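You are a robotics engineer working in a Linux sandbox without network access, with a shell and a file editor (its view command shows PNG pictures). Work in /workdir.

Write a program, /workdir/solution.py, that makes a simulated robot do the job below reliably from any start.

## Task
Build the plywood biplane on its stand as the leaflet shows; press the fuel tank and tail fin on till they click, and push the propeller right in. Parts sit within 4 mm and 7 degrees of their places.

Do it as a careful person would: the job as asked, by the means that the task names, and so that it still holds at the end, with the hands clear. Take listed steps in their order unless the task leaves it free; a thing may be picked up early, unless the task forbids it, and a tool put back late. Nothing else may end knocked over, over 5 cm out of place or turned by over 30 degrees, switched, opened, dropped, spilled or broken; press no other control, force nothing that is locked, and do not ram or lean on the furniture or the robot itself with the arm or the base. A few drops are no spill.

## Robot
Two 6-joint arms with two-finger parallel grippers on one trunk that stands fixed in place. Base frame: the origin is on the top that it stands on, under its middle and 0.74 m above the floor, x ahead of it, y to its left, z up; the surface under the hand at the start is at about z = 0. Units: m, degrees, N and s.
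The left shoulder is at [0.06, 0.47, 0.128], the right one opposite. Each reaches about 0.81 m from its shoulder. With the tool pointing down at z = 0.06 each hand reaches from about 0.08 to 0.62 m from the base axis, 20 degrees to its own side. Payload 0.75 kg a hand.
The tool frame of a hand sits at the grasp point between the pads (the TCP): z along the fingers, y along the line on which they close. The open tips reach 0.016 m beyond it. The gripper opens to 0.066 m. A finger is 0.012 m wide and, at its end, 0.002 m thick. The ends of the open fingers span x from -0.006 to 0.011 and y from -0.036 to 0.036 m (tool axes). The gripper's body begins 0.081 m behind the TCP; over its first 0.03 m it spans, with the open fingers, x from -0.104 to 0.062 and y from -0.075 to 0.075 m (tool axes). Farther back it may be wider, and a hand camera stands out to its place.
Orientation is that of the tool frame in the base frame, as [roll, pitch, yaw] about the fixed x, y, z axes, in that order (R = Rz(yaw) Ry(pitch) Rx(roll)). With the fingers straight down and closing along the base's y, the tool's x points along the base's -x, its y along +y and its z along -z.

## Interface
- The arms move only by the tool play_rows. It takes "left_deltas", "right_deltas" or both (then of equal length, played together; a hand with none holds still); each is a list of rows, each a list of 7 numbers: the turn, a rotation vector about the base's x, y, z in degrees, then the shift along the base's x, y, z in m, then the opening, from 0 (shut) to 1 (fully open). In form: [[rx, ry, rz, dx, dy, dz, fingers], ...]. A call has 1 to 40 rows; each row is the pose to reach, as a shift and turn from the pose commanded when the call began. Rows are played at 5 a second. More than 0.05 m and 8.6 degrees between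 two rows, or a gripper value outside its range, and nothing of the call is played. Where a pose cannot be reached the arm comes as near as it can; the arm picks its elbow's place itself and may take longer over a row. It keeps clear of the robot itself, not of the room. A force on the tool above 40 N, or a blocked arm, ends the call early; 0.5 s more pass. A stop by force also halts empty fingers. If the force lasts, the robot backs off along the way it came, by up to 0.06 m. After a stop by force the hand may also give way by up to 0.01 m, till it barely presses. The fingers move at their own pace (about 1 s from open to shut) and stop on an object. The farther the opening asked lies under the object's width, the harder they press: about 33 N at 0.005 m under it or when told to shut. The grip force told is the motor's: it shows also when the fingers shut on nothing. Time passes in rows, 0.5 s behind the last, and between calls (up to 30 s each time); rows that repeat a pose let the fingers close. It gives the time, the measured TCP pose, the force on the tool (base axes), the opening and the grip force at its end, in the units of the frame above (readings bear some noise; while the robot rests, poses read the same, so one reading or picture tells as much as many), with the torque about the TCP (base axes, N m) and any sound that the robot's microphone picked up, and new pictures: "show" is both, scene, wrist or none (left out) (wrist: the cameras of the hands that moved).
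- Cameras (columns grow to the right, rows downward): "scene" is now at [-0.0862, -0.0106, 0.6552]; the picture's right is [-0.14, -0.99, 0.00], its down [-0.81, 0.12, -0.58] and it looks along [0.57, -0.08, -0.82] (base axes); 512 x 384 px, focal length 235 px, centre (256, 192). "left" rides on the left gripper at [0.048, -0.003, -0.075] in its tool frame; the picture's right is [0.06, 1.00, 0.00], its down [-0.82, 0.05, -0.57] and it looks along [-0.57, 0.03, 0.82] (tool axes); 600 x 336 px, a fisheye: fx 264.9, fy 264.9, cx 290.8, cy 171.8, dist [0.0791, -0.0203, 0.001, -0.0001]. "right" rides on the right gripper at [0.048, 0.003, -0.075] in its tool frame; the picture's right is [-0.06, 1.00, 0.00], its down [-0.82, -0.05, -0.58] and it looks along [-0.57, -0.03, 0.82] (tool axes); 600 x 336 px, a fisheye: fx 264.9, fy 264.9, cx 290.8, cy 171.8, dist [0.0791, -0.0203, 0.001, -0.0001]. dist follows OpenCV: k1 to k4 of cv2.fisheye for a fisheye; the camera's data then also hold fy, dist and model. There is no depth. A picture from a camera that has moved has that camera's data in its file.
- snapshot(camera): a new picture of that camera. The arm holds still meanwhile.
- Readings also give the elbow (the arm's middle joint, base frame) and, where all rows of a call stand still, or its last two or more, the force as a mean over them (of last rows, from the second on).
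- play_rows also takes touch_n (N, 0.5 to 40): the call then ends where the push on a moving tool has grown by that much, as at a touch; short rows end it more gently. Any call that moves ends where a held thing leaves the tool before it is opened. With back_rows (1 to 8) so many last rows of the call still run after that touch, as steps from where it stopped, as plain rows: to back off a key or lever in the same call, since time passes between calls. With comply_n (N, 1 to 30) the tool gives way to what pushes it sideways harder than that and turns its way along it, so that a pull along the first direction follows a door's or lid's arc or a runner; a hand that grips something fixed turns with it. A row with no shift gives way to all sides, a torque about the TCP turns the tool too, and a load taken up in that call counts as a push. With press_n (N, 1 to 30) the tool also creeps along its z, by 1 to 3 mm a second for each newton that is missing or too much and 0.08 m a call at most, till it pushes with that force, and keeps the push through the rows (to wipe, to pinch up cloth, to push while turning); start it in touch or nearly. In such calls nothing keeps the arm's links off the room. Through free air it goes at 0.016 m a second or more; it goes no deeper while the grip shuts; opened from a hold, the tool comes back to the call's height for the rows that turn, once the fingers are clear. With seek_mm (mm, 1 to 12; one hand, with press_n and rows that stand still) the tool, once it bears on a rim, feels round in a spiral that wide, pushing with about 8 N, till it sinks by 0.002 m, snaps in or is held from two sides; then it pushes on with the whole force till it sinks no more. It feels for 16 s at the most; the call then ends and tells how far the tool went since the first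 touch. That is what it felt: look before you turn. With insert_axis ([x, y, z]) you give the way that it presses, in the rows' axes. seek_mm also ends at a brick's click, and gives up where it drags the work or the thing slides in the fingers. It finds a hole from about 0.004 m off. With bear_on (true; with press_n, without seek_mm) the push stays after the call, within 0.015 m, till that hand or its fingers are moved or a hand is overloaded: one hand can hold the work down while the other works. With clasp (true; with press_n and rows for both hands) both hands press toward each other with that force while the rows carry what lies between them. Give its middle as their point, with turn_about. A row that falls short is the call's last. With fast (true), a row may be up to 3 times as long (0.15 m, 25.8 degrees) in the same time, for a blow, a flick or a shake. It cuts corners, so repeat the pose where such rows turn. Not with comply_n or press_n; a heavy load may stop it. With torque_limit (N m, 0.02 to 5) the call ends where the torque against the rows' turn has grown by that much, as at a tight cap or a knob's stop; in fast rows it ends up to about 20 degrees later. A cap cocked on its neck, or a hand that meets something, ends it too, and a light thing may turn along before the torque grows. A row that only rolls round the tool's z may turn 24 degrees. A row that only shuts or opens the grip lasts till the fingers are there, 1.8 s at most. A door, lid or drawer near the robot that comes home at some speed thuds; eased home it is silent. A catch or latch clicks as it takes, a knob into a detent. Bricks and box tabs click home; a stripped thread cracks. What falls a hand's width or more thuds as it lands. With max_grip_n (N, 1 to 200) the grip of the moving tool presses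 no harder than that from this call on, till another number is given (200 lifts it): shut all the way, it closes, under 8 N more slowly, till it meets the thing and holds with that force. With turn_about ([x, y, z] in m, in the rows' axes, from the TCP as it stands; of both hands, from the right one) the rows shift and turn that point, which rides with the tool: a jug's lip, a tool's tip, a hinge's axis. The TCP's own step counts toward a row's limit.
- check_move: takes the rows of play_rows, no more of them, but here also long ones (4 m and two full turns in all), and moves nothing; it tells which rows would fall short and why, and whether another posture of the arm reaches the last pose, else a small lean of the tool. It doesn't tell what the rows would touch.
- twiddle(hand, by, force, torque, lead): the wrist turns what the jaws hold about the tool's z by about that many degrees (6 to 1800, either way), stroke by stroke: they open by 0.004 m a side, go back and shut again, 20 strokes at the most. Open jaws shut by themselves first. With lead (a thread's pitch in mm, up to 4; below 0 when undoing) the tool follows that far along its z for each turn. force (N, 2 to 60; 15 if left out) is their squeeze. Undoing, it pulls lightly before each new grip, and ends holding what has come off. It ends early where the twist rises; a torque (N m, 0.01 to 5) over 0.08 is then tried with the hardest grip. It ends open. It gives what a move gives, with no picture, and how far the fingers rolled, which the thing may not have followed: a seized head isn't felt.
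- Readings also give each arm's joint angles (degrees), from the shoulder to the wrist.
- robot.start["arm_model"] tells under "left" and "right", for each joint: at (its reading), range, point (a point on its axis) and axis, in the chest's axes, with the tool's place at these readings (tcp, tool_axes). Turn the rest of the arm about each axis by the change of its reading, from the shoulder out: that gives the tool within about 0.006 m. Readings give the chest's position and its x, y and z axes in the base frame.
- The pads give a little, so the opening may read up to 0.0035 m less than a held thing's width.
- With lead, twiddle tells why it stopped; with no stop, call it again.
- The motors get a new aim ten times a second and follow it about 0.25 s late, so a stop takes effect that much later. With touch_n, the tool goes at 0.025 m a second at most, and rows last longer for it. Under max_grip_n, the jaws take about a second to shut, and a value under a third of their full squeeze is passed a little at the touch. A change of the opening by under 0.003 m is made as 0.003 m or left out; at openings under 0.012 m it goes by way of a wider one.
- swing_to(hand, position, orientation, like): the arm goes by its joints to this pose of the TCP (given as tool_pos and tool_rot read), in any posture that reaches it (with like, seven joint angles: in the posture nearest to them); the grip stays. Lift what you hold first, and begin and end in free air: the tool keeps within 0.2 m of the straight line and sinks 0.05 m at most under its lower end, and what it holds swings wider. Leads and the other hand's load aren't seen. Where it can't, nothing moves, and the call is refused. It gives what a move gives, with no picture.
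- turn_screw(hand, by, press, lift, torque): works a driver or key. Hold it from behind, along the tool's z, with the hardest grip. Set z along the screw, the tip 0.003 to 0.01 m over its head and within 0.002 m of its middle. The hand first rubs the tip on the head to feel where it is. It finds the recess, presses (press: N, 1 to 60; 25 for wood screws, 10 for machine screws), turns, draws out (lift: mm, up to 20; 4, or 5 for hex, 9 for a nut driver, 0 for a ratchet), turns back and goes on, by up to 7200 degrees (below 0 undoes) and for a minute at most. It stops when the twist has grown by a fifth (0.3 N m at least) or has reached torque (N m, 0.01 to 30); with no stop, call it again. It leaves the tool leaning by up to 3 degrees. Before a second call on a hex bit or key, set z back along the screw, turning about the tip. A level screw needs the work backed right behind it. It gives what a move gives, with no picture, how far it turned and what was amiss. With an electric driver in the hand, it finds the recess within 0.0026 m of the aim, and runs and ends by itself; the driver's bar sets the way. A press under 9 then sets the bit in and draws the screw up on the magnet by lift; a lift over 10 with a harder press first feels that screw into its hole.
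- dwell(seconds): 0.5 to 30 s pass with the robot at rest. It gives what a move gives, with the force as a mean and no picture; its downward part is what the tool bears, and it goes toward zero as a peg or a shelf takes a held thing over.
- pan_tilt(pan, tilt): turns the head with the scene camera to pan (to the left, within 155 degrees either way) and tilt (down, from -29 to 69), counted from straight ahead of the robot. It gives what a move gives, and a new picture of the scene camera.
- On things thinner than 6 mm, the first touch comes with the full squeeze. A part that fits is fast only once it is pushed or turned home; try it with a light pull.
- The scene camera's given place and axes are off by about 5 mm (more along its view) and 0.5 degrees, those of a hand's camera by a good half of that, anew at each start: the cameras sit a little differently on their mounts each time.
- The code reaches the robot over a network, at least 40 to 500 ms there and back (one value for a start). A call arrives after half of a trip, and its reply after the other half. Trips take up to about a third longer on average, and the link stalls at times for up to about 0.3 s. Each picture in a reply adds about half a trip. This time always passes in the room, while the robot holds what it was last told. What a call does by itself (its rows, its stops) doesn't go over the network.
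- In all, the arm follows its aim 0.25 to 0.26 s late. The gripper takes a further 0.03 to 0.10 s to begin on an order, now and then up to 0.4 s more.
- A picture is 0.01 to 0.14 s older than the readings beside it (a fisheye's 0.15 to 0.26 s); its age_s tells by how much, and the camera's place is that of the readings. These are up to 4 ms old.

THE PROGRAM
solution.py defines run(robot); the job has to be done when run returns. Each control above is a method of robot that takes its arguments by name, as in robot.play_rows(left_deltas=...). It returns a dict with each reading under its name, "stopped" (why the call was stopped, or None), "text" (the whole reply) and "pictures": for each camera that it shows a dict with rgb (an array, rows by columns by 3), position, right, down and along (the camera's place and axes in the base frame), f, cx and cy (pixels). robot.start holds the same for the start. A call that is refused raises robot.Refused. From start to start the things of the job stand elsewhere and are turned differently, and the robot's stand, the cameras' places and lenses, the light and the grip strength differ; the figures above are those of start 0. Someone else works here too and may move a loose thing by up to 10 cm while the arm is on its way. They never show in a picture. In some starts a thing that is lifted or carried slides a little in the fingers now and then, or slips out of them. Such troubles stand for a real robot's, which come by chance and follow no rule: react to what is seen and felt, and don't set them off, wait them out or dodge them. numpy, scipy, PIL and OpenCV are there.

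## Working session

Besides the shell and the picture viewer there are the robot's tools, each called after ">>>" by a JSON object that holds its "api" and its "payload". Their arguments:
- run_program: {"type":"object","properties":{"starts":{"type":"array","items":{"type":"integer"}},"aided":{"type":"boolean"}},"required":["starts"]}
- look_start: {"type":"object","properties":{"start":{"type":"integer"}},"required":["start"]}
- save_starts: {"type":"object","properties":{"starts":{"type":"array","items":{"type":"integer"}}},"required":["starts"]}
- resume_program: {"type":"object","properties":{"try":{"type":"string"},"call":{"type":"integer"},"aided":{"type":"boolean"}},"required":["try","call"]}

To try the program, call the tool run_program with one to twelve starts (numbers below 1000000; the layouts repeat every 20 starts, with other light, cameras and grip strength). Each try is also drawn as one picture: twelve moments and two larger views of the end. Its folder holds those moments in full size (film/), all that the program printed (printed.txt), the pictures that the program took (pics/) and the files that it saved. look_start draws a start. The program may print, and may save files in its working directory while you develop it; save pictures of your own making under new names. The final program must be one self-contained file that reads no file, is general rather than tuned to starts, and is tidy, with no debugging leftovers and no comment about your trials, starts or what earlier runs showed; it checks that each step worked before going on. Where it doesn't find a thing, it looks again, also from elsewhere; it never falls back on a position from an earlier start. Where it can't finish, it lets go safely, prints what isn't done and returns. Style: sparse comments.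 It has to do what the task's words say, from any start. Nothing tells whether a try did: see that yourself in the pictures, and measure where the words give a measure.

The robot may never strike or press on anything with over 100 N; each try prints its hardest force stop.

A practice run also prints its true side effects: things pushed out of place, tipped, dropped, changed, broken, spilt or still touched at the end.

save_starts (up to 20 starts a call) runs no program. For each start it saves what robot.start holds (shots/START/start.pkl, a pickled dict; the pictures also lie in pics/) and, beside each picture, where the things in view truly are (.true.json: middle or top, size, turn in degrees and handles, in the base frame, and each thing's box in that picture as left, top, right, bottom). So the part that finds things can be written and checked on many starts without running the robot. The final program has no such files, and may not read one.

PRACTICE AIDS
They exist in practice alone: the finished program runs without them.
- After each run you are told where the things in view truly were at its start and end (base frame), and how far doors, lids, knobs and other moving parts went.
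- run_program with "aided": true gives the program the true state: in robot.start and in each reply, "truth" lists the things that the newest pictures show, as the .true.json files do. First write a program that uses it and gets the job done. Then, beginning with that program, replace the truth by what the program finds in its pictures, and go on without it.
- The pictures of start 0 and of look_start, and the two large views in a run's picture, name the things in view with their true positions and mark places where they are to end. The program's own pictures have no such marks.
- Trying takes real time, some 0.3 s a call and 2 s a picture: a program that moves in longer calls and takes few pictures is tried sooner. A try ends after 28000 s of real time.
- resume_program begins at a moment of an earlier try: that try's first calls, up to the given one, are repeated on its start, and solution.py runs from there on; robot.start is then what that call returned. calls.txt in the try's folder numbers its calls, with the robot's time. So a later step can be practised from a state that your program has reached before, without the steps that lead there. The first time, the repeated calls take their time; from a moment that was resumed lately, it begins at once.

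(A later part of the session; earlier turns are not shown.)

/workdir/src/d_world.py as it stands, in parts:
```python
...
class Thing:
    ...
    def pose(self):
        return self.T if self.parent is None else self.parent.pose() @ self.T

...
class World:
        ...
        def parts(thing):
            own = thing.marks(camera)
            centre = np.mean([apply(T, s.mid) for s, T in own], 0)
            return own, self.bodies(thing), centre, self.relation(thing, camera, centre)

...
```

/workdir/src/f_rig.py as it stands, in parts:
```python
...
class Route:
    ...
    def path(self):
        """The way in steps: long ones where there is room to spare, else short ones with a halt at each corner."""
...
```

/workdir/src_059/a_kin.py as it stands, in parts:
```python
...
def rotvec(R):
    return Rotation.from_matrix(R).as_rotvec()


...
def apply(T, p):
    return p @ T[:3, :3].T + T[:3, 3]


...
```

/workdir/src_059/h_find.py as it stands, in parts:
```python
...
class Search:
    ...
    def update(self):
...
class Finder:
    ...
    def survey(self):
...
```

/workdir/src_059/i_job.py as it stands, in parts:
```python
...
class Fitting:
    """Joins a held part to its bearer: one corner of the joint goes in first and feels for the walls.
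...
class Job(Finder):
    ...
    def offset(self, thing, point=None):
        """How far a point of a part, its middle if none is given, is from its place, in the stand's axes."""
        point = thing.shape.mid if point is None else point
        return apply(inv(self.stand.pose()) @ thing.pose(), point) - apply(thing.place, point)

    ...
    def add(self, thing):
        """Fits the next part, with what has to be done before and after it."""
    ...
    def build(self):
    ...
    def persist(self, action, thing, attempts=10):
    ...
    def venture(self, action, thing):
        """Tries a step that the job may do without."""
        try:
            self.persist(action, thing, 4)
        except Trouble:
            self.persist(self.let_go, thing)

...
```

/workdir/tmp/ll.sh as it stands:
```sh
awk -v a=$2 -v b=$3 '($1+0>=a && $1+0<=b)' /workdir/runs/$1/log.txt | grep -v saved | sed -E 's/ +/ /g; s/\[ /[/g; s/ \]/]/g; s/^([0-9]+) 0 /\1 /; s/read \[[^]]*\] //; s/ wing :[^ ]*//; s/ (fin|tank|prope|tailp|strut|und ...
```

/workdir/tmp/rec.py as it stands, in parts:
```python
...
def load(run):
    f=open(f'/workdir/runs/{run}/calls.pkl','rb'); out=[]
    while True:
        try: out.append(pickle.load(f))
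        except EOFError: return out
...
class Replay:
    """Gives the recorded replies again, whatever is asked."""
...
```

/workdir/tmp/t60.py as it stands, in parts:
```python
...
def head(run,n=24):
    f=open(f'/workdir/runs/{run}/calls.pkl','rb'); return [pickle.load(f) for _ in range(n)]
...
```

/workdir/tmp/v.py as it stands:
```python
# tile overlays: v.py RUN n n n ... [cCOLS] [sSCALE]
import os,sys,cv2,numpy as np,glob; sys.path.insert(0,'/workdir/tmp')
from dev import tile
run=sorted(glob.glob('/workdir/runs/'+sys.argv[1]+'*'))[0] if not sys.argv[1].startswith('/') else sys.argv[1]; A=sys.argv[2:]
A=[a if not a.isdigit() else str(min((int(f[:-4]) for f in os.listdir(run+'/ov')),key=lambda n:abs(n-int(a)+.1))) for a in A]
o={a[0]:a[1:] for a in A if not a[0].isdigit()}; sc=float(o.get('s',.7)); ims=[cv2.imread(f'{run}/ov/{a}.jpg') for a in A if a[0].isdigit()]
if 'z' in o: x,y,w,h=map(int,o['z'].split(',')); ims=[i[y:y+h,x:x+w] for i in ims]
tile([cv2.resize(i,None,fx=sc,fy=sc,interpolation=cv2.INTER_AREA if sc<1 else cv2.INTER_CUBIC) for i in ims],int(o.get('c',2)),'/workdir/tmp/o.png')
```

```bash
cd /workdir && W=150 bash tmp/ll.sh 063_start403 228 306; python3 tmp/v.py 063_start403 238 255 276 278 286 303 c2 s0.8
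```

```text
228 look stand:0.62/47 lower:0.97/28 *upper:0.65/327
228 plan upper wing 0.0 [('left', 48, [0.0, 0.0, 3.0], [0.0, 0.0, -1.0])]
231 look *stand:0.94/117 lower:0.98/36 *upper:0.67/197
233 look *stand:0.94/92 *upper:0.71/213
236 570 took upper wing w 46.7 [-0.1 0. -0.2 0. 0.1 0.1]
238 look *stand:0.94/67 lower:0.92/21 *upper:0.89/227
238 plan upper wing 0.0 [('left', 48, [-0.0, -0.0, 3.0], [-0.0, 0.0, -1.0])]
239 576 !! play_rows stopped in row 6 (left hand): the held thing left the tool; the commanded pose is now the measured one
239 576 TROUBLE a move ended early: stopped in row 6 (left hand): the held thing left the tool; the commanded pose is now the measured one
239 576 > recover upper wing
240 578 > search upper wing
243 585 look stand:0.83/37 fusel:0.94/65 lower:0.91/43
243 585 leaflet True [551. 76.]
246 look stand:0.74/54 lower:0.95/39
246 identify upper wing False [353. 292. 146.] [-0.01 -0.02 1.] z [-0. 0. 1.]
246 identify upper wing True [342. 323. 28.] [0. 0.01 1.] z [-0. 0. 1.]
248 look stand:0.88/99 lower:0.90/30 fusel:0.81/83 *upper:0.70/170
248 plan upper wing 0.1 [('left', 48, [0.0, 0.0, 3.0], [0.0, 0.0, -1.0])]
251 look *upper:0.66/197
253 look *upper:0.74/216
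256 621 took upper wing w 46.7 [-0.3 -0. 1.7 0.1 0. 0.]
257 623 !! play_rows stopped in row 8 (left hand): the held thing left the tool; the commanded pose is now the measured one
257 623 TROUBLE a move ended early: stopped in row 8 (left hand): the held thing left the tool; the commanded pose is now the measured one
257 623 > recover upper wing
258 625 > search upper wing
261 632 look stand:0.86/37 fusel:0.94/65 lower:0.94/44
261 632 leaflet True [550. 75.]
264 look stand:0.72/55 lower:0.97/38
264 identify upper wing False [342. 324. 59.] [-0. 0. 1.] z [-0. -0. 1.]
264 identify upper wing True [342. 323. 28.] [0. 0.01 1.] z [-0. 0. 1.]
266 look stand:0.87/98 lower:0.92/30 fusel:0.82/83 *upper:0.70/173
266 plan upper wing 0.3 [('left', 48, [0.0, 0.0, 3.0], [0.3, 0.0, -1.0])]
269 look *stand:0.87/130 fusel:0.95/17 lower:0.93/32 fusel:0.89/72 *upper:0.72/169
271 look *stand:0.89/127 fusel:0.98/13 lower:0.97/30 fusel:0.85/28 *upper:0.68/194
274 662 took upper wing w 46.7 [-0.1 0. 2.5 -0.1 0.2 -0.1]
276 look *stand:0.79/78 fusel:1.00/16 lower:0.98/34 fusel:0.75/63 *upper:0.79/203
276 plan upper wing 0.1 [('left', 48, [0.0, -0.0, 5.0], [0.3, -0.0, -1.0])]
278 look *stand:0.89/42 fusel:0.84/41 *fusel:0.93/102 *upper:0.80/204
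278 stage [-2.6 -2.6 14. 1. 0. 0. 0.] seen [-0.3 -1.7 37.] rot [-0.1 0.3 -0.2] S [307.7 39.7]
279 673 !! play_rows stopped in row 9 (left hand): the held thing left the tool; the commanded pose is now the measured one
279 673 TROUBLE a move ended early: stopped in row 9 (left hand): the held thing left the tool; the commanded pose is now the measured one
279 673 > recover upper wing
282 678 > look_over
284 684 look stand:0.88/33 fusel:0.95/66 lower:0.94/40 upper:0.80/63
284 684 leaflet True [546. 75.]
287 look stand:1.00/24 fusel:0.95/86 lower:0.84/61 fusel:0.92/103 *upper:0.85/267
287 > drag upper wing
290 look *stand:0.96/58 fusel:0.90/75 fusel:0.95/152 *upper:0.88/135
292 look *stand:0.90/53 fusel:0.92/59 fusel:0.95/159 *upper:0.90/150
299 720 > towed [80. 0. 0. 0. 0. 122.]
302 look stand:0.88/70 fusel:1.00/76 lower:0.97/42 fusel:0.92/219
302 identify upper wing True [428. 46. 10.] [-0.05 -0.01 1.] z [-0. 0. 1.]
306 look stand:0.95/118 lower:0.64/63 fusel:0.97/149 *upper:0.80/155
306 > drag upper wing
306 > drag upper wing
306 TROUBLE no way to pick the upper wing up
306 > recover upper wing
```

View /workdir/tmp/o.png

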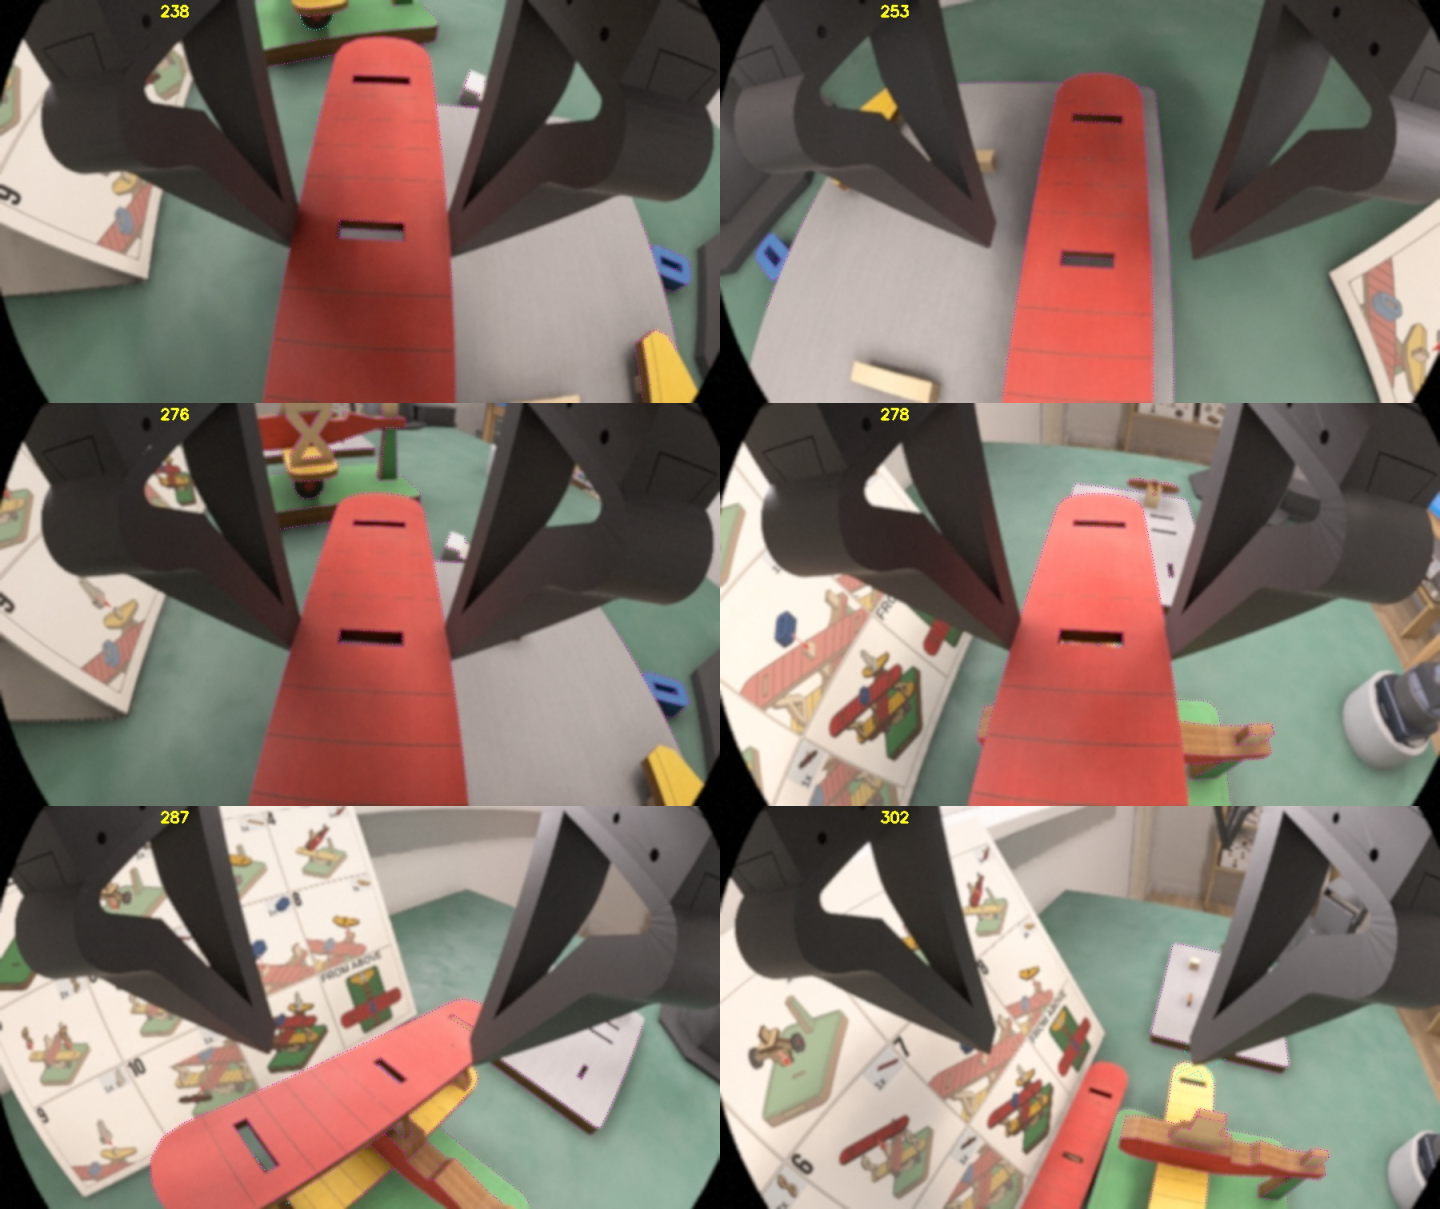

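```bash
cd /workdir; cat tmp/t60.py | head -30; tail -2 runs/063_start402/log.txt | cut -c1-200
```

```text
import sys,os,glob; sys.path[:0]=['/workdir/src','/workdir/tmp']
from i_job import *
from rec import *
import rec,pickle
def head(run,n=24):
    f=open(f'/workdir/runs/{run}/calls.pkl','rb'); return [pickle.load(f) for _ in range(n)]
rec.load=head
M=World.match; LOG=[]
def match(s,p,q,f):
    M(s,p,q,f); LOG.append('%d'%sum(t.fit.count*(t.fit.support-.4) for t in q if t.seen and t is not p.camera.parent))
World.match=match
L=Rig.look
def look(s,arm,*f):
    LOG.append('|'+arm.side[0]+'*'*bool(f)); r=L(s,arm,*f); LOG.append('ok' if arm.camera.proven else '--'); return r
Rig.look=look
Rig.travel=lambda s,arm,T:s.call('play_rows')
for run in sys.argv[1:]:
    run=run.split('/')[-1]; LOG.clear(); R=Replay(run); job=Job(R)
    try:
        for arm in job.rig.arms: job.rig.calibrate(arm)
    except End as e: LOG.append(str(e))
    fin=sorted(glob.glob(f'/workdir/runs/{run}/state_3.pkl'))
    ref=pickle.load(open(fin[0],'rb'))[1].rig.arms if fin else None
    d=''
    if ref:
        for a,b in zip(job.rig.arms,ref):
            T=fk(a.side,a.q+b.error[:6]+b.error[6:12]*a.load); e=between(a.T,T); d+=' %s %.0fmm %.1fdeg'%(a.side[0],norm(e[:3])*1e3,norm(e[3:])/DEG)
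    print(run,' '.join(LOG),d,flush=True)
511 1290 END 10 un[ 0.2  0.2 -0.1] lo[ 0.1  0.  -0.2] fu[-0.3  0.1  0. ] st[-0.  -0.6 -0. ] st[ 0.2  0.6 -0.1] up[ 0.3  0.3 -0.1] ta[0.3 0.  0.3] ta[-1.1 -0.   0.5] fi[-1.3 -0.2  0.6] pr[ 1.  -0.4 -0.
511 1290 cpu 68.195710337 5.516646119000051
```

```bash
cd /workdir && W=150 bash tmp/ll.sh 063_start405 236 402 | grep -v ' look ' | cut -c1-150; python3 tmp/v.py 063_start405 256 263 277 314 316 341 c2 s0.8
```

```text
236 483 took upper wing w 47.1 [-0.9 -0.1 2.4 0.1 0.1 0.2]
238 plan upper wing 0.1 [('left', 48, [-1.0, -0.0, 6.0], [-0.3, -0.0, -1.0])]
240 stage [2.6 -2.6 14. 1. 0. 0. 0.] seen [-0.6 -0.7 41.] rot [0.7 0.8 -0.6] S [313.7 -31.4]
242 stage [2.6 -2.6 14. 1. 0. 0. 0.] seen [1.3 -2.5 13.7] rot [0.1 -0.3 -0.1] S [313.7 -31.3]
244 stage [2.6 -2.6 4. 1. 0. 0. 0.] seen [2.2 -2.2 3.9] rot [0.2 -0. -0.1] S [313.7 -31.2]
247 stage [-0.6 0.6 -1. 1. -0.2 0.2 -2.] seen [3. -1.9 -1.5] rot [0.3 2.3 0.7] S [313.4 -31.]
249 stage [-2.6 2.6 -1. 1. -0.2 0.2 -2.] seen [1.5 0.6 -1.3] rot [0. 3. 0.9] S [313.5 -31.1]
251 stage [-4.6 2.8 -1. 1. -0.2 0.2 -2.] seen [0.4 2.4 -4.2] rot [-0.5 1.2 0.4] S [314. -31.4]
253 stage [0.2 1.2 -4.7 0. -0.1 0.1 -2.] seen [-0.1 0.2 -10.] rot [1.3 0.2 -1.4] S [313.7 -30.8]
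255 stage [0. 0. -8. 0. 0. 0. 0.] seen [0.1 -0.2 -12.2] rot [-0.6 -2.4 -0.9] S [313.4 -30.7]
257 stage [0. 0. -13. 0. -0. -0. -1.] seen [0. -0.2 -13.8] rot [0.3 -1.4 -0.1] S [313.3 -30.7]
264 misfit upper wing [0.4 3.3 2.5 0.2]
264 > press upper wing (6,)
278 misfit upper wing [0.4 2.8 2.7 0.2]
278 TROUBLE the upper wing is not home
278 > recover upper wing
281 misfit upper wing [0.4 2.8 2.7 0.2]
281 plan upper wing 0.6 [('right', 48, [0.0, 0.0, 3.0], [-0.3, 0.0, -1.0])]
291 594 took upper wing w 47.1 [-0.3 -0.1 -2.3 0.2 0. 0.3]
293 plan upper wing 0.3 [('right', 48, [-1.0, 0.0, 1.0], [-0.3, 0.0, -1.0])]
295 stage [2.6 2.6 14. 1. 0. 0. 0.] seen [2.7 1. 7.1] rot [0.7 -0.2 0.2] S [313.7 -30.8]
297 stage [2.6 2.6 4. 1. 0. 0. 0.] seen [2. 2.9 -0.6] rot [0.7 0.1 0.2] S [313.7 -30.8]
300 stage [-0.6 -0.6 -1. 1. -0.2 -0.2 -2.] seen [2.4 1.8 -1.3] rot [-1.6 1. 0.1] S [313.6 -30.6]
302 stage [-2.6 -2.6 -1. 1. -0.2 -0.2 -2.] seen [2.2 1.5 -1.4] rot [-1. 2.2 0.] S [313.5 -30.3]
304 stage [-4.6 -4.6 -1. 1. -0.2 -0.2 -2.] seen [-0.6 -0.6 -1.1] rot [-1.6 0.3 0.3] S [313.4 -30.2]
306 stage [-4.8 -4.8 -1. 1. -0.2 -0.2 -2.] seen [-0.5 -0.5 -1.2] rot [-1.2 1.2 -0.1] S [313.6 -30.2]
308 stage [-0.2 -0.3 -1.7 0. -0.1 -0.1 -2.] seen [-0.2 0.2 -13.6] rot [4.8 -0. -0.1] S [315.3 -29.]
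310 stage [0. 0. -8. 0. 0. 0. 0.] seen [2.8 -0.6 -13.1] rot [-2.6 -0.1 1.1] S [315.8 -27.9]
312 stage [0. 0. -13. 0. -0. -0. -1.] seen [-0. 0.2 -18.1] rot [-0.1 0.2 -0.1] S [315.6 -27.8]
316 TROUBLE the upper wing is not where it should be
316 > recover upper wing
320 misfit upper wing [0.6 0.2 0.2 0.]
320 > look_over
322 645 leaflet True [583. 43.]
322 645 identify stand False [316. -28. 42.] [0. 0. 1.] z [0. 0. 1.]
323 647 leaflet True [584. 43.]
323 647 identify stand False [316. -28. 42.] [0. 0. 1.] z [0. 0. 1.]
324 650 leaflet True [583. 44.]
324 650 identify stand False [315. -28. 42.] [0. 0. 1.] z [0. 0. 1.]
325 652 leaflet True [584. 43.]
325 652 identify stand False [315. -28. 42.] [0. 0. 1.] z [0. 0. 1.]
327 misfit upper wing [0.6 0.2 0.2 0.]
327 > look_over
329 662 leaflet True [584. 43.]
329 662 identify stand False [316. -28. 42.] [0. 0. 1.] z [0. 0. 1.]
330 664 leaflet True [584. 43.]
330 664 identify stand False [315. -28. 42.] [0. 0. 1.] z [0. 0. 1.]
331 666 leaflet True [584. 43.]
331 666 identify stand False [315. -28. 42.] [0. 0. 1.] z [0. 0. 1.]
332 668 leaflet True [584. 43.]
332 668 identify stand False [315. -28. 42.] [0. 0. 1.] z [0. 0. 1.]
332 668 > search upper wing
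333 671 leaflet True [583. 43.]
333 671 identify stand False [315. -28. 42.] [0. 0. 1.] z [0. 0. 1.]
335 identify upper wing False [324. -4. 130.] [-0. -0.03 1.] z [-0. -0. 1.]
335 identify upper wing False [324. -4. 130.] [-0. -0.03 1.] z [-0. -0. 1.]
337 682 leaflet True [584. 43.]
337 682 identify stand False [315. -28. 42.] [0. 0. 1.] z [0. 0. 1.]
339 identify upper wing False [324. -4. 130.] [-0. -0.03 1.] z [-0. -0. 1.]
339 identify upper wing True [366. 108. 66.] [0.02 -0.54 0.84] z [0.2 0.5 0.8]
342 > drag upper wing
355 735 > towed [-40. 69. 0. -0. -0. -122.]
358 identify upper wing False [367. 109. 68.] [-0. -0.44 0.9] z [0.2 0.4 0.9]
358 identify upper wing True [349. 143. 20.] [0.14 0.05 0.99] z [-0.1 -0. 1.]
360 identify upper wing True [324. 159. 56.] [-0. 0.03 1.] z [0. 0. 1.]
362 plan upper wing 0.7 [('left', 48, [0.0, 0.0, 3.0], [0.3, 0.0, -1.0])]
371 776 took upper wing w 47.1 [-0. 0. 0.6 -0.2 -0.1 0.1]
373 plan upper wing 0.6 [('left', 48, [0.0, 0.0, 4.0], [0.3, 0.0, -1.0])]
376 TROUBLE the fuselage is not where it should be
376 > recover upper wing
378 795 > look_over
381 807 leaflet True [584. 42.]
381 807 identify stand False [315. -28. 42.] [0. 0. 1.] z [0. 0. 1.]
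382 809 leaflet True [584. 42.]
382 809 identify stand False [315. -28. 42.] [0. 0. 1.] z [0. 0. 1.]
383 812 leaflet True [584. 43.]
383 812 identify stand False [315. -28. 42.] [0. 0. 1.] z [0. 0. 1.]
384 814 leaflet True [584. 42.]
384 814 identify stand False [315. -28. 42.] [0. 0. 1.] z [0. 0. 1.]
385 plan upper wing 0.6 [('left', 48, [-0.0, 0.0, 8.0], [-0.3, -0.0, -1.0])]
388 TROUBLE the fuselage is not where it should be
388 > recover upper wing
389 828 > look_over
392 839 leaflet True [583. 42.]
392 839 identify stand False [315. -28. 42.] [0. 0. 1.] z [0. 0. 1.]
393 842 leaflet True [583. 43.]
393 842 identify stand False [315. -28. 42.] [0. 0. 1.] z [0. 0. 1.]
394 844 leaflet True [583. 44.]
394 844 identify stand False [315. -28. 42.] [0. 0. 1.] z [0. 0. 1.]
395 847 leaflet True [583. 43.]
395 847 identify stand False [315. -28. 42.] [0. 0. 1.] z [0. 0. 1.]
396 plan upper wing 0.6 [('left', 48, [-1.0, -0.0, 8.0], [-0.3, -0.0, -1.0])]
399 TROUBLE the fuselage is not where it should be
399 > recover upper wing
400 860 > look_over
401 870 !! play_rows heard: thud | stopped in row 40 (left hand): the held thing left the tool; the commanded pose is now the measured one
401 870 TROUBLE a move ended early: stopped in row 40 (left hand): the held thing left the tool; the commanded pose is now the measured one
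401 870 > recover upper wing
402 871 > search upper wing
```

View /workdir/tmp/o.png

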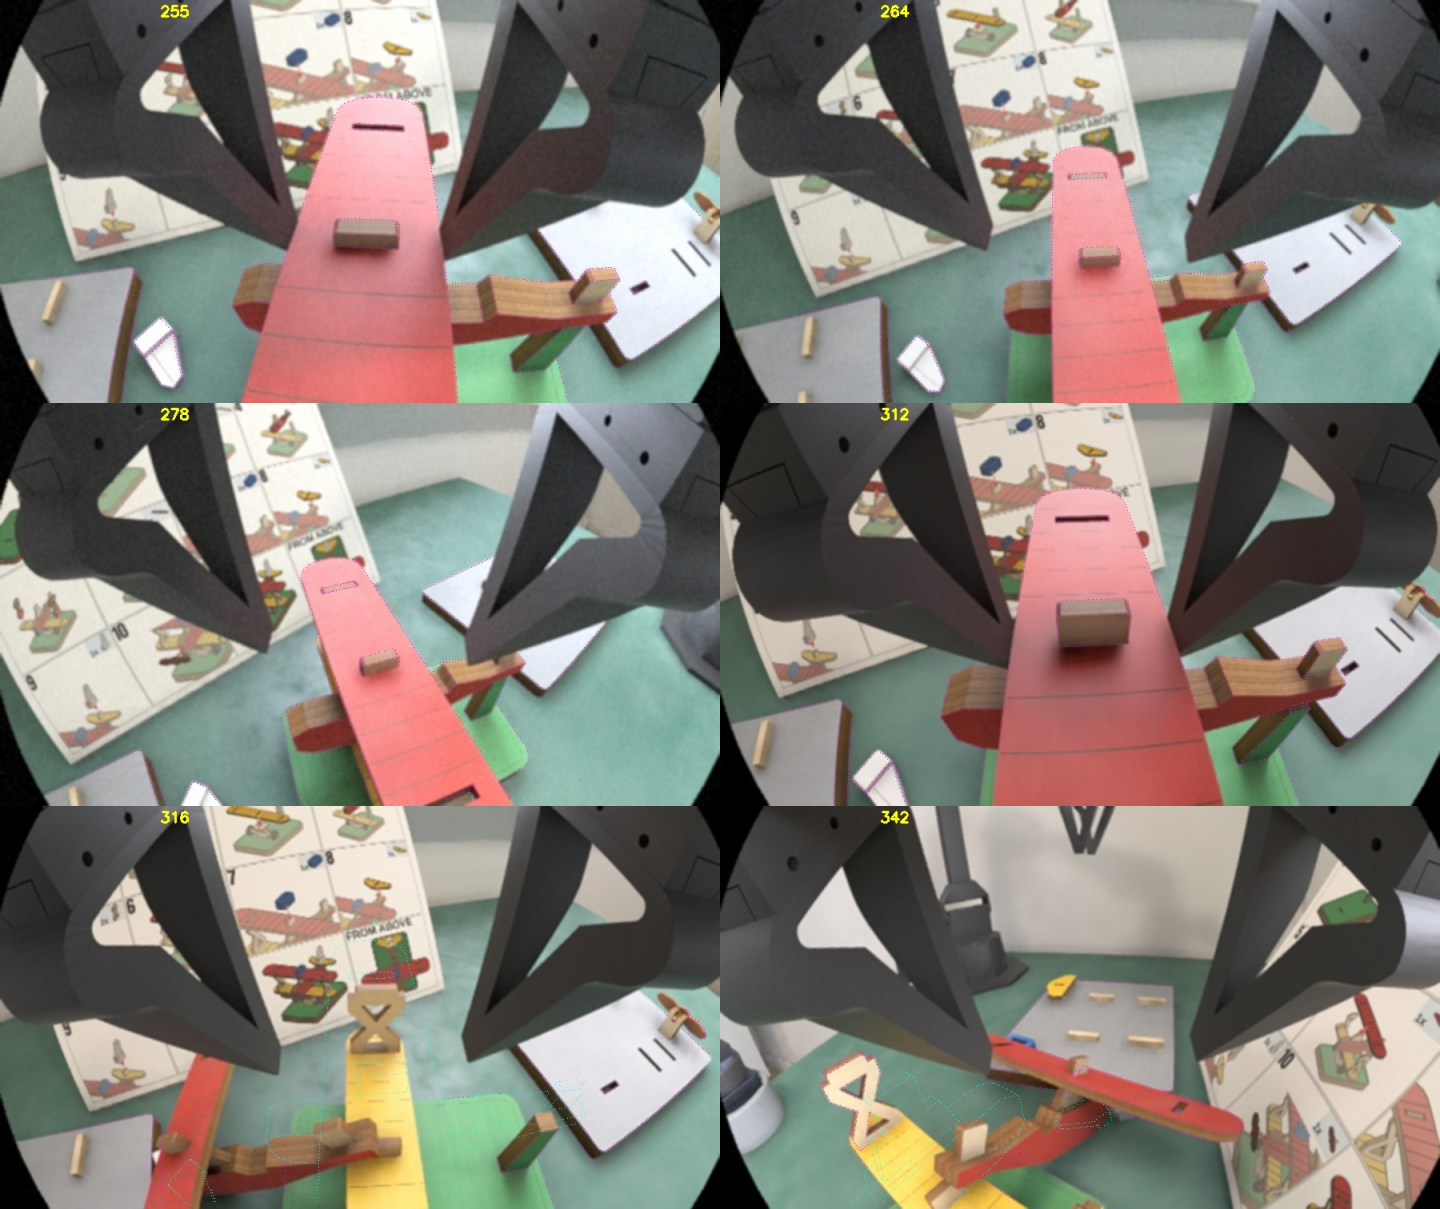

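```bash
cd /workdir && cat > tmp/t70.py <<'E'
import sys,os,glob; sys.path[:0]=['/workdir/src','/workdir/tmp']
from i_job import *
import i_job
from rec import *
np.set_printoptions(precision=1,suppress=True,linewidth=200)
i_job.print=lambda *a:None
W=Job.watch; last={}
def watch(s,arm,thing,touched=False,*o):
    W(s,arm,thing,touched,*o)
    if thing is arm.held:
        k=(id(thing),id(arm),id(arm.grip),len(s.tried))
        G=inv(thing.T); p=apply(G,PAD)
        if last.get('k')==k:
            dp=p-last['p']; dr=rotvec(G[:3,:3].T@last['G'][:3,:3])
            if (norm(dp)>1.2e-3 or norm(dr)>2*DEG) and not touched and not last['touched']: print(run,R.n,thing.name,'w',round(arm.grip.width*1e3),'pad',last['p']*1e3,'->',p*1e3,'rot',dr/DEG,flush=True)
        last.update(k=k,p=p,G=G,touched=touched)
Job.watch=watch
for run in sys.argv[1:]:
    run=run.split('/')[-1]; R=Replay(run); job=Job(R); last.clear()
    try:
        job.persist(lambda _:job.survey(),job.parts[0],3); job.build(); print(run,'end',R.n,flush=True)
    except (End,Trouble) as e: print(run,'END',R.n,e,flush=True)
E
export OMP_NUM_THREADS=1; (timeout 560 python3 tmp/t70.py 063_start402 063_start406 063_start409 063_start401 063_start404 > tmp/a.txt 2>&1 &  timeout 560 python3 tmp/t70.py 063_start405 063_start403 063_start407 > tmp/b.txt 2>&1; wait); cat tmp/a.txt tmp/b.txt
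```

```text
063_start402 59 undercarriage w 6 pad [-0.1  0.5 60.8] -> [ 0.  -0.5 60.8] rot [  -0.4   -0.5 -180. ]
063_start402 176 strut w 6 pad [ 0.2  3.9 30.1] -> [ 0.1 -1.2 32.5] rot [ -38.4   -0.1 -175.8]
063_start402 205 strut w 6 pad [-0.1 -0.3 53.8] -> [ 0.1  0.4 53.9] rot [ -89.6    0.2 -156.1]
063_start402 266 upper wing w 48 pad [0.2 0.1 2.1] -> [0.6 0.1 4.7] rot [0.2 0.1 0.1]
063_start402 end 510
063_start406 182 strut w 6 pad [-0.1  3.5 33.6] -> [ 0.   4.2 36.9] rot [-1.   1.4  0.2]
063_start406 261 strut w 6 pad [-0.  -0.1 31.9] -> [ 0.  -0.1 32. ] rot [-156.5    0.5   88.8]
063_start406 365 tank w 36 pad [-1.3  0.1  4.8] -> [ 1.3 -0.1  4.8] rot [-47.5   2.1 173.6]
063_start406 545 propeller w 6 pad [-20.3  -8.5   9.2] -> [20.4 -8.6 10.7] rot [ -0.2 179.5   3.4]
063_start406 end 610
063_start409 52 undercarriage w 6 pad [-0.   1.  60.5] -> [-0.  -1.  60.4] rot [  1.3  -0.3 180. ]
063_start409 136 fuselage w 18 pad [ -0.  -30.1  24.1] -> [ -0.  -30.2  26. ] rot [ 0.2 -3.9  0.1]
063_start409 168 strut w 6 pad [ 0.1 -0.6 32.1] -> [-0.   0.6 32. ] rot [  -0.4   -0.3 -179.8]
063_start409 282 tank w 20 pad [-0.1 -0.6  5.3] -> [0.1 0.6 5.3] rot [ 47.3  -1.9 173.5]
063_start409 423 propeller w 6 pad [32.7 -8.6 10.8] -> [32.7 -8.3 10.7] rot [ 2.6  0.1 -0.1]
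063_start409 end 472
063_start401 end 423
063_start404 218 upper wing w 48 pad [ 0.1 -0.1  2.8] -> [ 0.8 -0.1  8.8] rot [-0.4  0.1  0.1]
063_start404 end 438
063_start405 50 undercarriage w 6 pad [-0.  -0.4 60.5] -> [ 0.   0.4 60.5] rot [ 47.    0.2 173.7]
063_start405 81 lower wing w 42 pad [ 1.4 -0.   4.4] -> [-1.5  0.   4.3] rot [ 46.6  -1.3 173.8]
063_start405 154 strut w 6 pad [ 0.   0.3 33. ] -> [ 0.1 -0.3 33. ] rot [  -0.2   -0.4 -179.9]
063_start405 185 strut w 6 pad [-0.  -0.8 55. ] -> [ 0.1  0.8 55. ] rot [ -46.9    1.2 -173.7]
063_start405 376 upper wing w 48 pad [0.  0.  3.5] -> [-0.   0.   3.5] rot [-46.3   0.3 173.9]
063_start405 388 upper wing w 48 pad [-0.   0.   3.5] -> [-0.4  0.   7.6] rot [ 0.1 -0.1 -0.3]
063_start405 466 upper wing w 48 pad [49.7 -0.   5. ] -> [-49.7   0.    5.1] rot [ 47.3   1.1 173.7]
063_start405 743 tank w 20 pad [-0.  -1.2  8.7] -> [ 0.1  1.3 11.6] rot [ -0.6   1.1 179.8]
063_start405 789 tailplane w 34 pad [ 0.6 -0.1  7.5] -> [ 0.8 -0.1  8.7] rot [ 0.  -0.8  0. ]
063_start405 875 fin w 28 pad [-2.9 -0.8  7.1] -> [-2.6 -0.9  7.2] rot [-1.4  1.5 -0.9]
063_start405 end 1013
063_start403 65 undercarriage w 6 pad [ 0.1 -0.7 60.1] -> [-0.1  0.8 65. ] rot [  45.8    0.1 -174. ]
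063_start403 98 lower wing w 42 pad [ 1.1 -0.1  3.6] -> [-1.1  0.   3.5] rot [ -0.3  -0.8 180. ]
063_start403 210 strut w 36 pad [ 0.4 -0.  53. ] -> [-0.3  0.  52.9] rot [ -47.2   -1.2 -173.7]
063_start403 278 upper wing w 48 pad [ 0.5 -0.1  5.2] -> [-0.6  0.1  5.1] rot [ 46.6   0.2 173.8]
063_start403 END 557 giving up on the strut
063_start407 82 lower wing w 42 pad [ 1.5 -0.1  3.1] -> [ 2.4 -0.1  6.3] rot [-0.3 -0.1  0.2]
063_start407 251 upper wing w 48 pad [-1.3 -0.2  2.3] -> [-0.9 -0.1  4.5] rot [-0.1  0.3  0. ]
063_start407 371 fin w 6 pad [-0.1  6.5 21.3] -> [-0.1  4.6 22.5] rot [-0.2  2.6 -0.3]
063_start407 end 497
```

```bash
cd /workdir && cat > tmp/t71.py <<'E'
import sys,os,glob; sys.path[:0]=['/workdir/src','/workdir/tmp']
from i_job import *
import i_job
from rec import *
np.set_printoptions(precision=1,suppress=True,linewidth=200)
i_job.print=lambda *a:None
L=Fitting.look
def look(s,touched=True):
    r=L(s,touched); j=s.job
    if touched or s.stage[2]<5:
        M=inv(j.stand.pose()@j.fuselage.place)@j.fuselage.pose()
        print(' ',R.n,s.stage[:4],'seen',r,'fus rot',rotvec(M[:3,:3])/DEG,'tab',j.offset(j.fuselage,np.array([0,-29,70])*MM)*1e3,flush=True)
    return r
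Fitting.look=look
for run in sys.argv[1:]:
    run=run.split('/')[-1]; R=Replay(run); f='/workdir/runs/%s/state_5.pkl'%run
    if not os.path.exists(f): continue
    R.n,job=pickle.load(open(f,'rb')); job.rig.robot=R; print(run)
    for t in job.world.things: t.shape=SHAPES.get(t.name,t.shape)
    job.rig.head.proven=True
    for a in job.rig.arms: a.camera.proven=True
    try:
        job.venture(job.level,job.fuselage)
        for s in job.struts: job.persist(job.audit,s)
        job.add(job.upper_wing)
    except (End,Trouble) as e: print(run,'END',R.n,e,flush=True)
E
export OMP_NUM_THREADS=1; (timeout 560 python3 tmp/t71.py runs/063_start40[1-6] > tmp/a.txt 2>&1 &  timeout 560 python3 tmp/t71.py runs/063_start40[7-9] runs/063_start41* > tmp/b.txt 2>&1; wait); cat tmp/a.txt tmp/b.txt | sed -E 's/ +/ /g; s/\[ /[/g; s/ \]/]/g'
```

```text
063_start401
 234 [2.6 2.6 4. 1.] seen [1.6 3.2 0.8] fus rot [0.2 -0. 0.6] tab [-0.3 -0.3 0.]
 237 [-0.6 -0.6 -1. 1.] seen [-1. -1. -0.6] fus rot [0.1 -0.5 -0.1] tab [-0.8 -0.5 0.1]
 239 [-0.6 -0.6 -1. 1.] seen [-0.3 -0.2 -4.7] fus rot [0.5 -0.9 0.2] tab [-0.9 -1.3 0.2]
 241 [-0.1 -0.1 -5.2 0.] seen [0.2 -0.2 -11.2] fus rot [0.7 -0. 0.1] tab [0. -1.6 0.2]
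 243 [0. 0. -8. 0.] seen [0.2 0.3 -9.1] fus rot [0.1 0.8 -0.] tab [1.1 -0.1 0.3]
 245 [0. 0. -13. 0.] seen [0.3 0.3 -12.7] fus rot [0.1 0.7 -0.2] tab [0.9 -0.1 0.3]
063_start402
 266 [-2.6 2.6 4. 1.] seen [-1.7 1.9 1.5] fus rot [0.2 -0. 0.2] tab [0.3 -0.5 0.1]
 269 [0.6 -0.6 -1. 1.] seen [-2.2 3.1 -1.5] fus rot [1.6 1.3 0.2] tab [2.1 -3.8 0.1]
 271 [2.6 -2.6 -1. 1.] seen [-2.2 3.1 -1.7] fus rot [4. 4.2 0.1] tab [6.8 -8.9 0.5]
 273 [4.6 -4.6 -1. 1.] seen [0.4 -0.3 -5.4] fus rot [6.8 6. -0.1] tab [10. -14.4 0.6]
 275 [0.2 -0.2 -5.9 0.] seen [0.3 -0.3 -10.5] fus rot [7.3 5.6 -0.1] tab [9.6 -14.2 1.2]
 277 [0. 0. -8. 0.] seen [0.2 0. -9.1] fus rot [-0.1 0. 0.4] tab [0.5 -0.5 0.4]
 279 [0. 0. -13. 0.] seen [0.2 -0.2 -13.9] fus rot [0. -1.6 0.5] tab [-1.6 -0.3 0.5]
 317 [-2.6 -2.6 4. 1.] seen [-1.5 -4.1 3.4] fus rot [0. 0. 0.2] tab [0.4 -0.4 0.4]
 319 [-2.6 -2.6 4. 1.] seen [-2.5 -3.8 3.2] fus rot [0. 0. 0.2] tab [0.4 -0.5 0.5]
 322 [0.6 0.6 -1. 1.] seen [-2.2 -3.1 -1.4] fus rot [-0.1 0.2 0.4] tab [0.8 0.7 0.6]
 324 [2.6 2.6 -1. 1.] seen [0.5 0.3 -5.1] fus rot [-0.6 2. 0.5] tab [3.1 1.8 1.3]
 326 [0.3 0.2 -5.6 0.] seen [0.3 0.1 -8.4] fus rot [-0.4 1.6 0.3] tab [2.7 1.8 1.]
 328 [0. 0. -8. 0.] seen [-0. -0.2 -10.7] fus rot [0.1 0.1 0.4] tab [0.3 -0.1 0.5]
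 330 [0. 0. -13. 0.] seen [0.2 -0.2 -15.] fus rot [0.8 -0. 0.6] tab [0.1 -1.7 0.4]
063_start403
063_start403 END 325 giving up on the upper wing
063_start404
 222 [-2.6 -2.6 4. 1.] seen [-2.5 -1.8 3.4] fus rot [0.1 -0.4 0.5] tab [0.2 -0.3 0.1]
 225 [0.6 0.6 -1. 1.] seen [0.8 -1.5 -1.6] fus rot [0.1 0.7 0.6] tab [1.6 -0. 0.3]
 227 [0.6 2.6 -1. 1.] seen [0.5 0.4 -6.5] fus rot [0.1 -0.3 0.1] tab [0.1 0.5 0.3]
 229 [0.2 0.2 -7. 0.] seen [-0.3 -0.2 -10.4] fus rot [0.2 -1.3 -0.3] tab [-1.1 -0.3 0.3]
 231 [0. 0. -8. 0.] seen [-0.1 0.3 -12.5] fus rot [-0. -0.2 -0.] tab [0.2 0.1 0.2]
 233 [0. 0. -13. 0.] seen [-0.5 -0.2 -15.3] fus rot [0.2 -0.4 -0.] tab [-0. -0.4 0.2]
063_start405
 694 [-2.6 2.6 4. 1.] seen [-0.9 1.4 0.] fus rot [0. -0. 0.7] tab [0.2 -0.6 0.1]
 696 [-2.6 2.6 4. 1.] seen [-1.2 0.9 -1.7] fus rot [0.1 -0.1 0.7] tab [0.2 -0.6 0.1]
 698 [-2.6 2.6 4. 1.] seen [-1.6 2.9 0.8] fus rot [0.1 -0.1 0.8] tab [0.2 -0.5 0.2]
 701 [0.6 -0.6 -1. 1.] seen [-2.1 2.7 -1.4] fus rot [2.4 1.1 1.] tab [1.8 -5.1 -0.4]
 703 [2.6 -2.6 -1. 1.] seen [-2.1 2.5 -1.3] fus rot [4.7 2.3 0.3] tab [3.4 -9.8 -0.8]
 705 [4.6 -4.6 -1. 1.] seen [-1.9 2.5 -1.5] fus rot [7.7 4.2 0.2] tab [6.6 -16.3 -0.6]
 707 [6.6 -6.6 -1. 1.] seen [0.7 6.2 -14.3] fus rot [8.3 6. -0.6] tab [9.1 -22.1 0.2]
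 709 [0.3 3.1 -14.8 0.] seen [1.6 3.3 -13.] fus rot [5.3 5. -0.6] tab [7.5 -12.4 -0.3]
 711 [0. 0. -8. 0.] seen [-0.3 -0.2 -13.2] fus rot [1.3 -0.3 -0.3] tab [-0.2 -3.4 0.3]
 713 [0. 0. -13. 0.] seen [-0.1 0.2 -18.2] fus rot [0. 0.3 -0.1] tab [0.6 -0.5 0.2]
063_start406
 330 [2.6 2.6 4. 1.] seen [1.7 3.2 2.] fus rot [0.3 -0.1 0.2] tab [-0.1 -0.5 0.1]
 333 [-0.6 -0.6 -1. 1.] seen [-0.6 1.1 -0.8] fus rot [0.2 -0.2 0.3] tab [-0.2 -0.5 0.]
 335 [-0.8 -2.5 -1. 1.] seen [-0.2 -0.3 -5.9] fus rot [2.1 -0.1 0.4] tab [-0.5 -4.6 0.2]
 337 [-0.1 -0.2 -6.4 0.] seen [-0.3 -0.2 -13.6] fus rot [2.6 -0.8 0.2] tab [-0.9 -5.7 0.2]
 339 [0. 0. -8. 0.] seen [0.4 0.2 -8.3] fus rot [0.2 0.2 0.5] tab [0. -0.5 0.2]
 341 [0. 0. -13. 0.] seen [0.2 0.2 -15.1] fus rot [0.1 0.4 0.3] tab [0.2 -0.2 0.1]
063_start407
 255 [-2.6 2.6 4. 1.] seen [-1.7 2. 4.3] fus rot [0.2 -0.3 1.1] tab [-0.5 -0.7 -0.]
 258 [0.6 -0.6 -1. 1.] seen [-3. 2.5 -1.4] fus rot [1.7 1.7 0.4] tab [2.8 -3.9 0.2]
 260 [2.6 -2.6 -1. 1.] seen [0.5 -0.4 -5.] fus rot [2.7 3.1 0.1] tab [4.2 -6.1 0.4]
 262 [0.3 -0.2 -5.5 0.] seen [-0.3 -0. -10.3] fus rot [2.3 2.3 0.1] tab [2.9 -5.3 0.6]
 264 [0. 0. -8. 0.] seen [-0.3 0.3 -10.3] fus rot [-0. -0.4 -0.1] tab [-0.7 -0.3 0.3]
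 266 [0. 0. -13. 0.] seen [0.1 -0.1 -15.7] fus rot [-0. 1. 0.1] tab [1.5 -0.1 0.3]
063_start408
 235 [-2.6 -2.6 4. 1.] seen [-4.4 -1.9 3.3] fus rot [0.1 -0.2 0.4] tab [0.1 -0.5 0.1]
 237 [-2.6 -2.6 4. 1.] seen [-3.2 -3.5 4.2] fus rot [0.1 -0.2 0.4] tab [0. -0.5 0.1]
 240 [0.6 0.6 -1. 1.] seen [0.1 -0.1 -2.4] fus rot [0.2 -1. 0.1] tab [-1.3 -0.4 0.1]
 242 [0.1 -0. -2.9 0.] seen [-0. -0.3 -5.] fus rot [0.9 -2. -0.3] tab [-2.5 -2. 0.2]
 244 [0. 0. -8. 0.] seen [0.4 -0.1 -8.8] fus rot [0.3 0.8 0.2] tab [1.3 -0.7 0.3]
 246 [0. 0. -13. 0.] seen [-0.1 -0.2 -15.] fus rot [-0.1 0.1 -0.2] tab [0.1 -0. 0.8]
 285 [-2.6 -2.6 4. 1.] seen [-2.3 -2.3 4.4] fus rot [-0. -0.1 0.3] tab [0.1 -0.1 -0.]
 288 [0.6 0.6 -1. 1.] seen [-2.2 -3.5 -1.1] fus rot [0. 0.2 0.3] tab [0.5 0.6 0.1]
 290 [2.6 2.6 -1. 1.] seen [-1.7 -2.6 -0.9] fus rot [0. 0.7 0.3] tab [1. 1.1 -0.]
 292 [4.6 4.6 -1. 1.] seen [0.5 0.3 -4.3] fus rot [-0.4 3.1 0.2] tab [3.8 1.9 0.8]
 294 [0.2 0.1 -4.8 0.] seen [0.4 0.2 -12.3] fus rot [-0.6 4.6 0.2] tab [7.1 2.3 0.9]
 296 [0. 0. -8. 0.] seen [0.3 -0.2 -8.6] fus rot [0.1 0.2 0.2] tab [0.2 -0.2 0.1]
 298 [0. 0. -13. 0.] seen [0.4 -0.2 -16.1] fus rot [0.3 0.5 0.4] tab [1. -0.5 0.1]
063_start409
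 250 [2.6 2.6 4. 1.] seen [3. 2.3 2.8] fus rot [0.2 0.2 -0.5] tab [0.3 -0.3 -0.1]
 253 [-0.6 -0.6 -1. 1.] seen [-0. -0.2 -3.8] fus rot [0. 0.4 -0.2] tab [0.6 -0.3 0.]
 255 [-0. -0.1 -4.3 0.] seen [-0.3 -0.2 -7.7] fus rot [0.1 -0.6 -0.2] tab [-0.9 -0.5 0.1]
 257 [0. 0. -8. 0.] seen [0.3 0.1 -8.] fus rot [0. 0.4 -0.3] tab [0.5 -0.3 0.2]
 259 [0. 0. -13. 0.] seen [0.2 0.1 -14.1] fus rot [0.1 0.3 -0.3] tab [0.1 -0.4 0.1]
063_start410
 230 [-2.6 -2.6 4. 1.] seen [-2. -2. 0.] fus rot [0.2 -0.2 -0.7] tab [-0.2 -0.1 0.1]
 233 [0.6 0.6 -1. 1.] seen [0.1 -0. -4.2] fus rot [0.3 -1.3 -0.8] tab [-1.7 -0.5 0.1]
 235 [0. -0. -4.7 0.] seen [-0.3 -0.1 -5.1] fus rot [1.4 -2.4 -0.8] tab [-3.1 -2.8 0.1]
 237 [0. 0. -8. 0.] seen [0.2 0.2 -12.8] fus rot [-0.1 0. -0.4] tab [0.3 0.4 0.3]
 239 [0. 0. -13. 0.] seen [-0.3 0.1 -13.6] fus rot [0. -0.6 -0.5] tab [-0.7 0.1 0.]
063_start411
 230 [2.6 2.6 4. 1.] seen [2.3 1.8 1.1] fus rot [0.1 0. 0.8] tab [0.1 0.2 -0.]
 233 [-0.6 -0.6 -1. 1.] seen [2.9 1.8 -0.6] fus rot [1.4 -1.1 0.6] tab [-1.6 -2.6 -0.5]
 235 [-2.6 -2.6 -1. 1.] seen [3. 2.9 0.2] fus rot [5.2 -3.4 -0.8] tab [-5.7 -10.8 -1.]
 237 [-4.6 -4.6 -1. 1.] seen [0.5 -3.4 -1.] fus rot [6.8 -4. -1.] tab [-8.3 -12.7 -2.9]
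 239 [0. -0. 10. 0.] seen [2.3 5.6 -2.8] fus rot [4.4 -3.4 -0.2] tab [-3. -1.6 -2.5]
 309 [2.6 2.6 4. 1.] seen [2.8 2. 3.2] fus rot [0.3 0.3 -2.2] tab [0.1 -0.7 0.5]
 312 [-0.6 -0.6 -1. 1.] seen [2.8 2.1 -1.4] fus rot [1.3 -1.1 -1.4] tab [-1.9 -3.1 0.6]
 314 [-2.6 -2.6 -1. 1.] seen [2.6 1.9 -1.4] fus rot [2.8 -3.3 -0.1] tab [-5.2 -6.5 0.7]
 316 [-4.6 -4.6 -1. 1.] seen [-1. -0.6 -0.9] fus rot [4. -4.9 0.] tab [-7.9 -8.9 0.9]
 318 [-4.6 -4.8 -1. 1.] seen [-0.2 -0.3 -5.1] fus rot [6.3 -7.3 -0.3] tab [-11.7 -13.5 1.3]
 320 [-0.1 -0.1 -5.6 0.] seen [-0.2 -0.2 -11.] fus rot [5.9 -7.3 -0.2] tab [-11.8 -12.4 1.4]
 322 [0. 0. -8. 0.] seen [-0.2 0.2 -9.8] fus rot [-0.2 -0.2 -0.1] tab [-1. 0.1 0.7]
 324 [0. 0. -13. 0.] seen [0.2 -0.2 -16.2] fus rot [-0.1 2.2 0.3] tab [2.5 -0. 0.8]
063_start412
 225 [-2.6 2.6 4. 1.] seen [-2.7 1.3 2.3] fus rot [0.2 -0.1 -0.4] tab [0.3 -0.5 -0.3]
 228 [0.6 -0.6 -1. 1.] seen [-3.2 4. -1.3] fus rot [1.7 0.8 0.] tab [1.9 -3.7 -0.3]
 230 [2.6 -2.6 -1. 1.] seen [2.4 -4. 0.2] fus rot [0.7 -0.1 0.] tab [0.5 -1.6 -0.3]
 232 [0. -0. 10. 0.] seen [-2.3 -0.9 10.8] fus rot [0.7 -0.2 0.3] tab [0.4 -1.5 -0.5]
 236 [2.6 2.6 4. 1.] seen [2.2 1.9 5.3] fus rot [0.4 0.1 0.2] tab [0.8 -1.1 -0.2]
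 239 [-0.6 -0.6 -1. 1.] seen [-0.1 -0.2 -6.3] fus rot [0.6 0.2 -0.1] tab [0.7 -1.5 0.5]
 241 [-0. -0.1 -6.8 0.] seen [-0. 0.3 -7.6] fus rot [0.2 -0. -0.2] tab [0.2 -0.5 -0.1]
 243 [0. 0. -8. 0.] seen [0.3 0.1 -11.1] fus rot [0.2 -0.1 -0.] tab [0.1 -0.4 -0.2]
 245 [0. 0. -13. 0.] seen [-0.2 0.3 -16.9] fus rot [-0.1 -0.4 -0.2] tab [-0.4 0.6 0.2]
```

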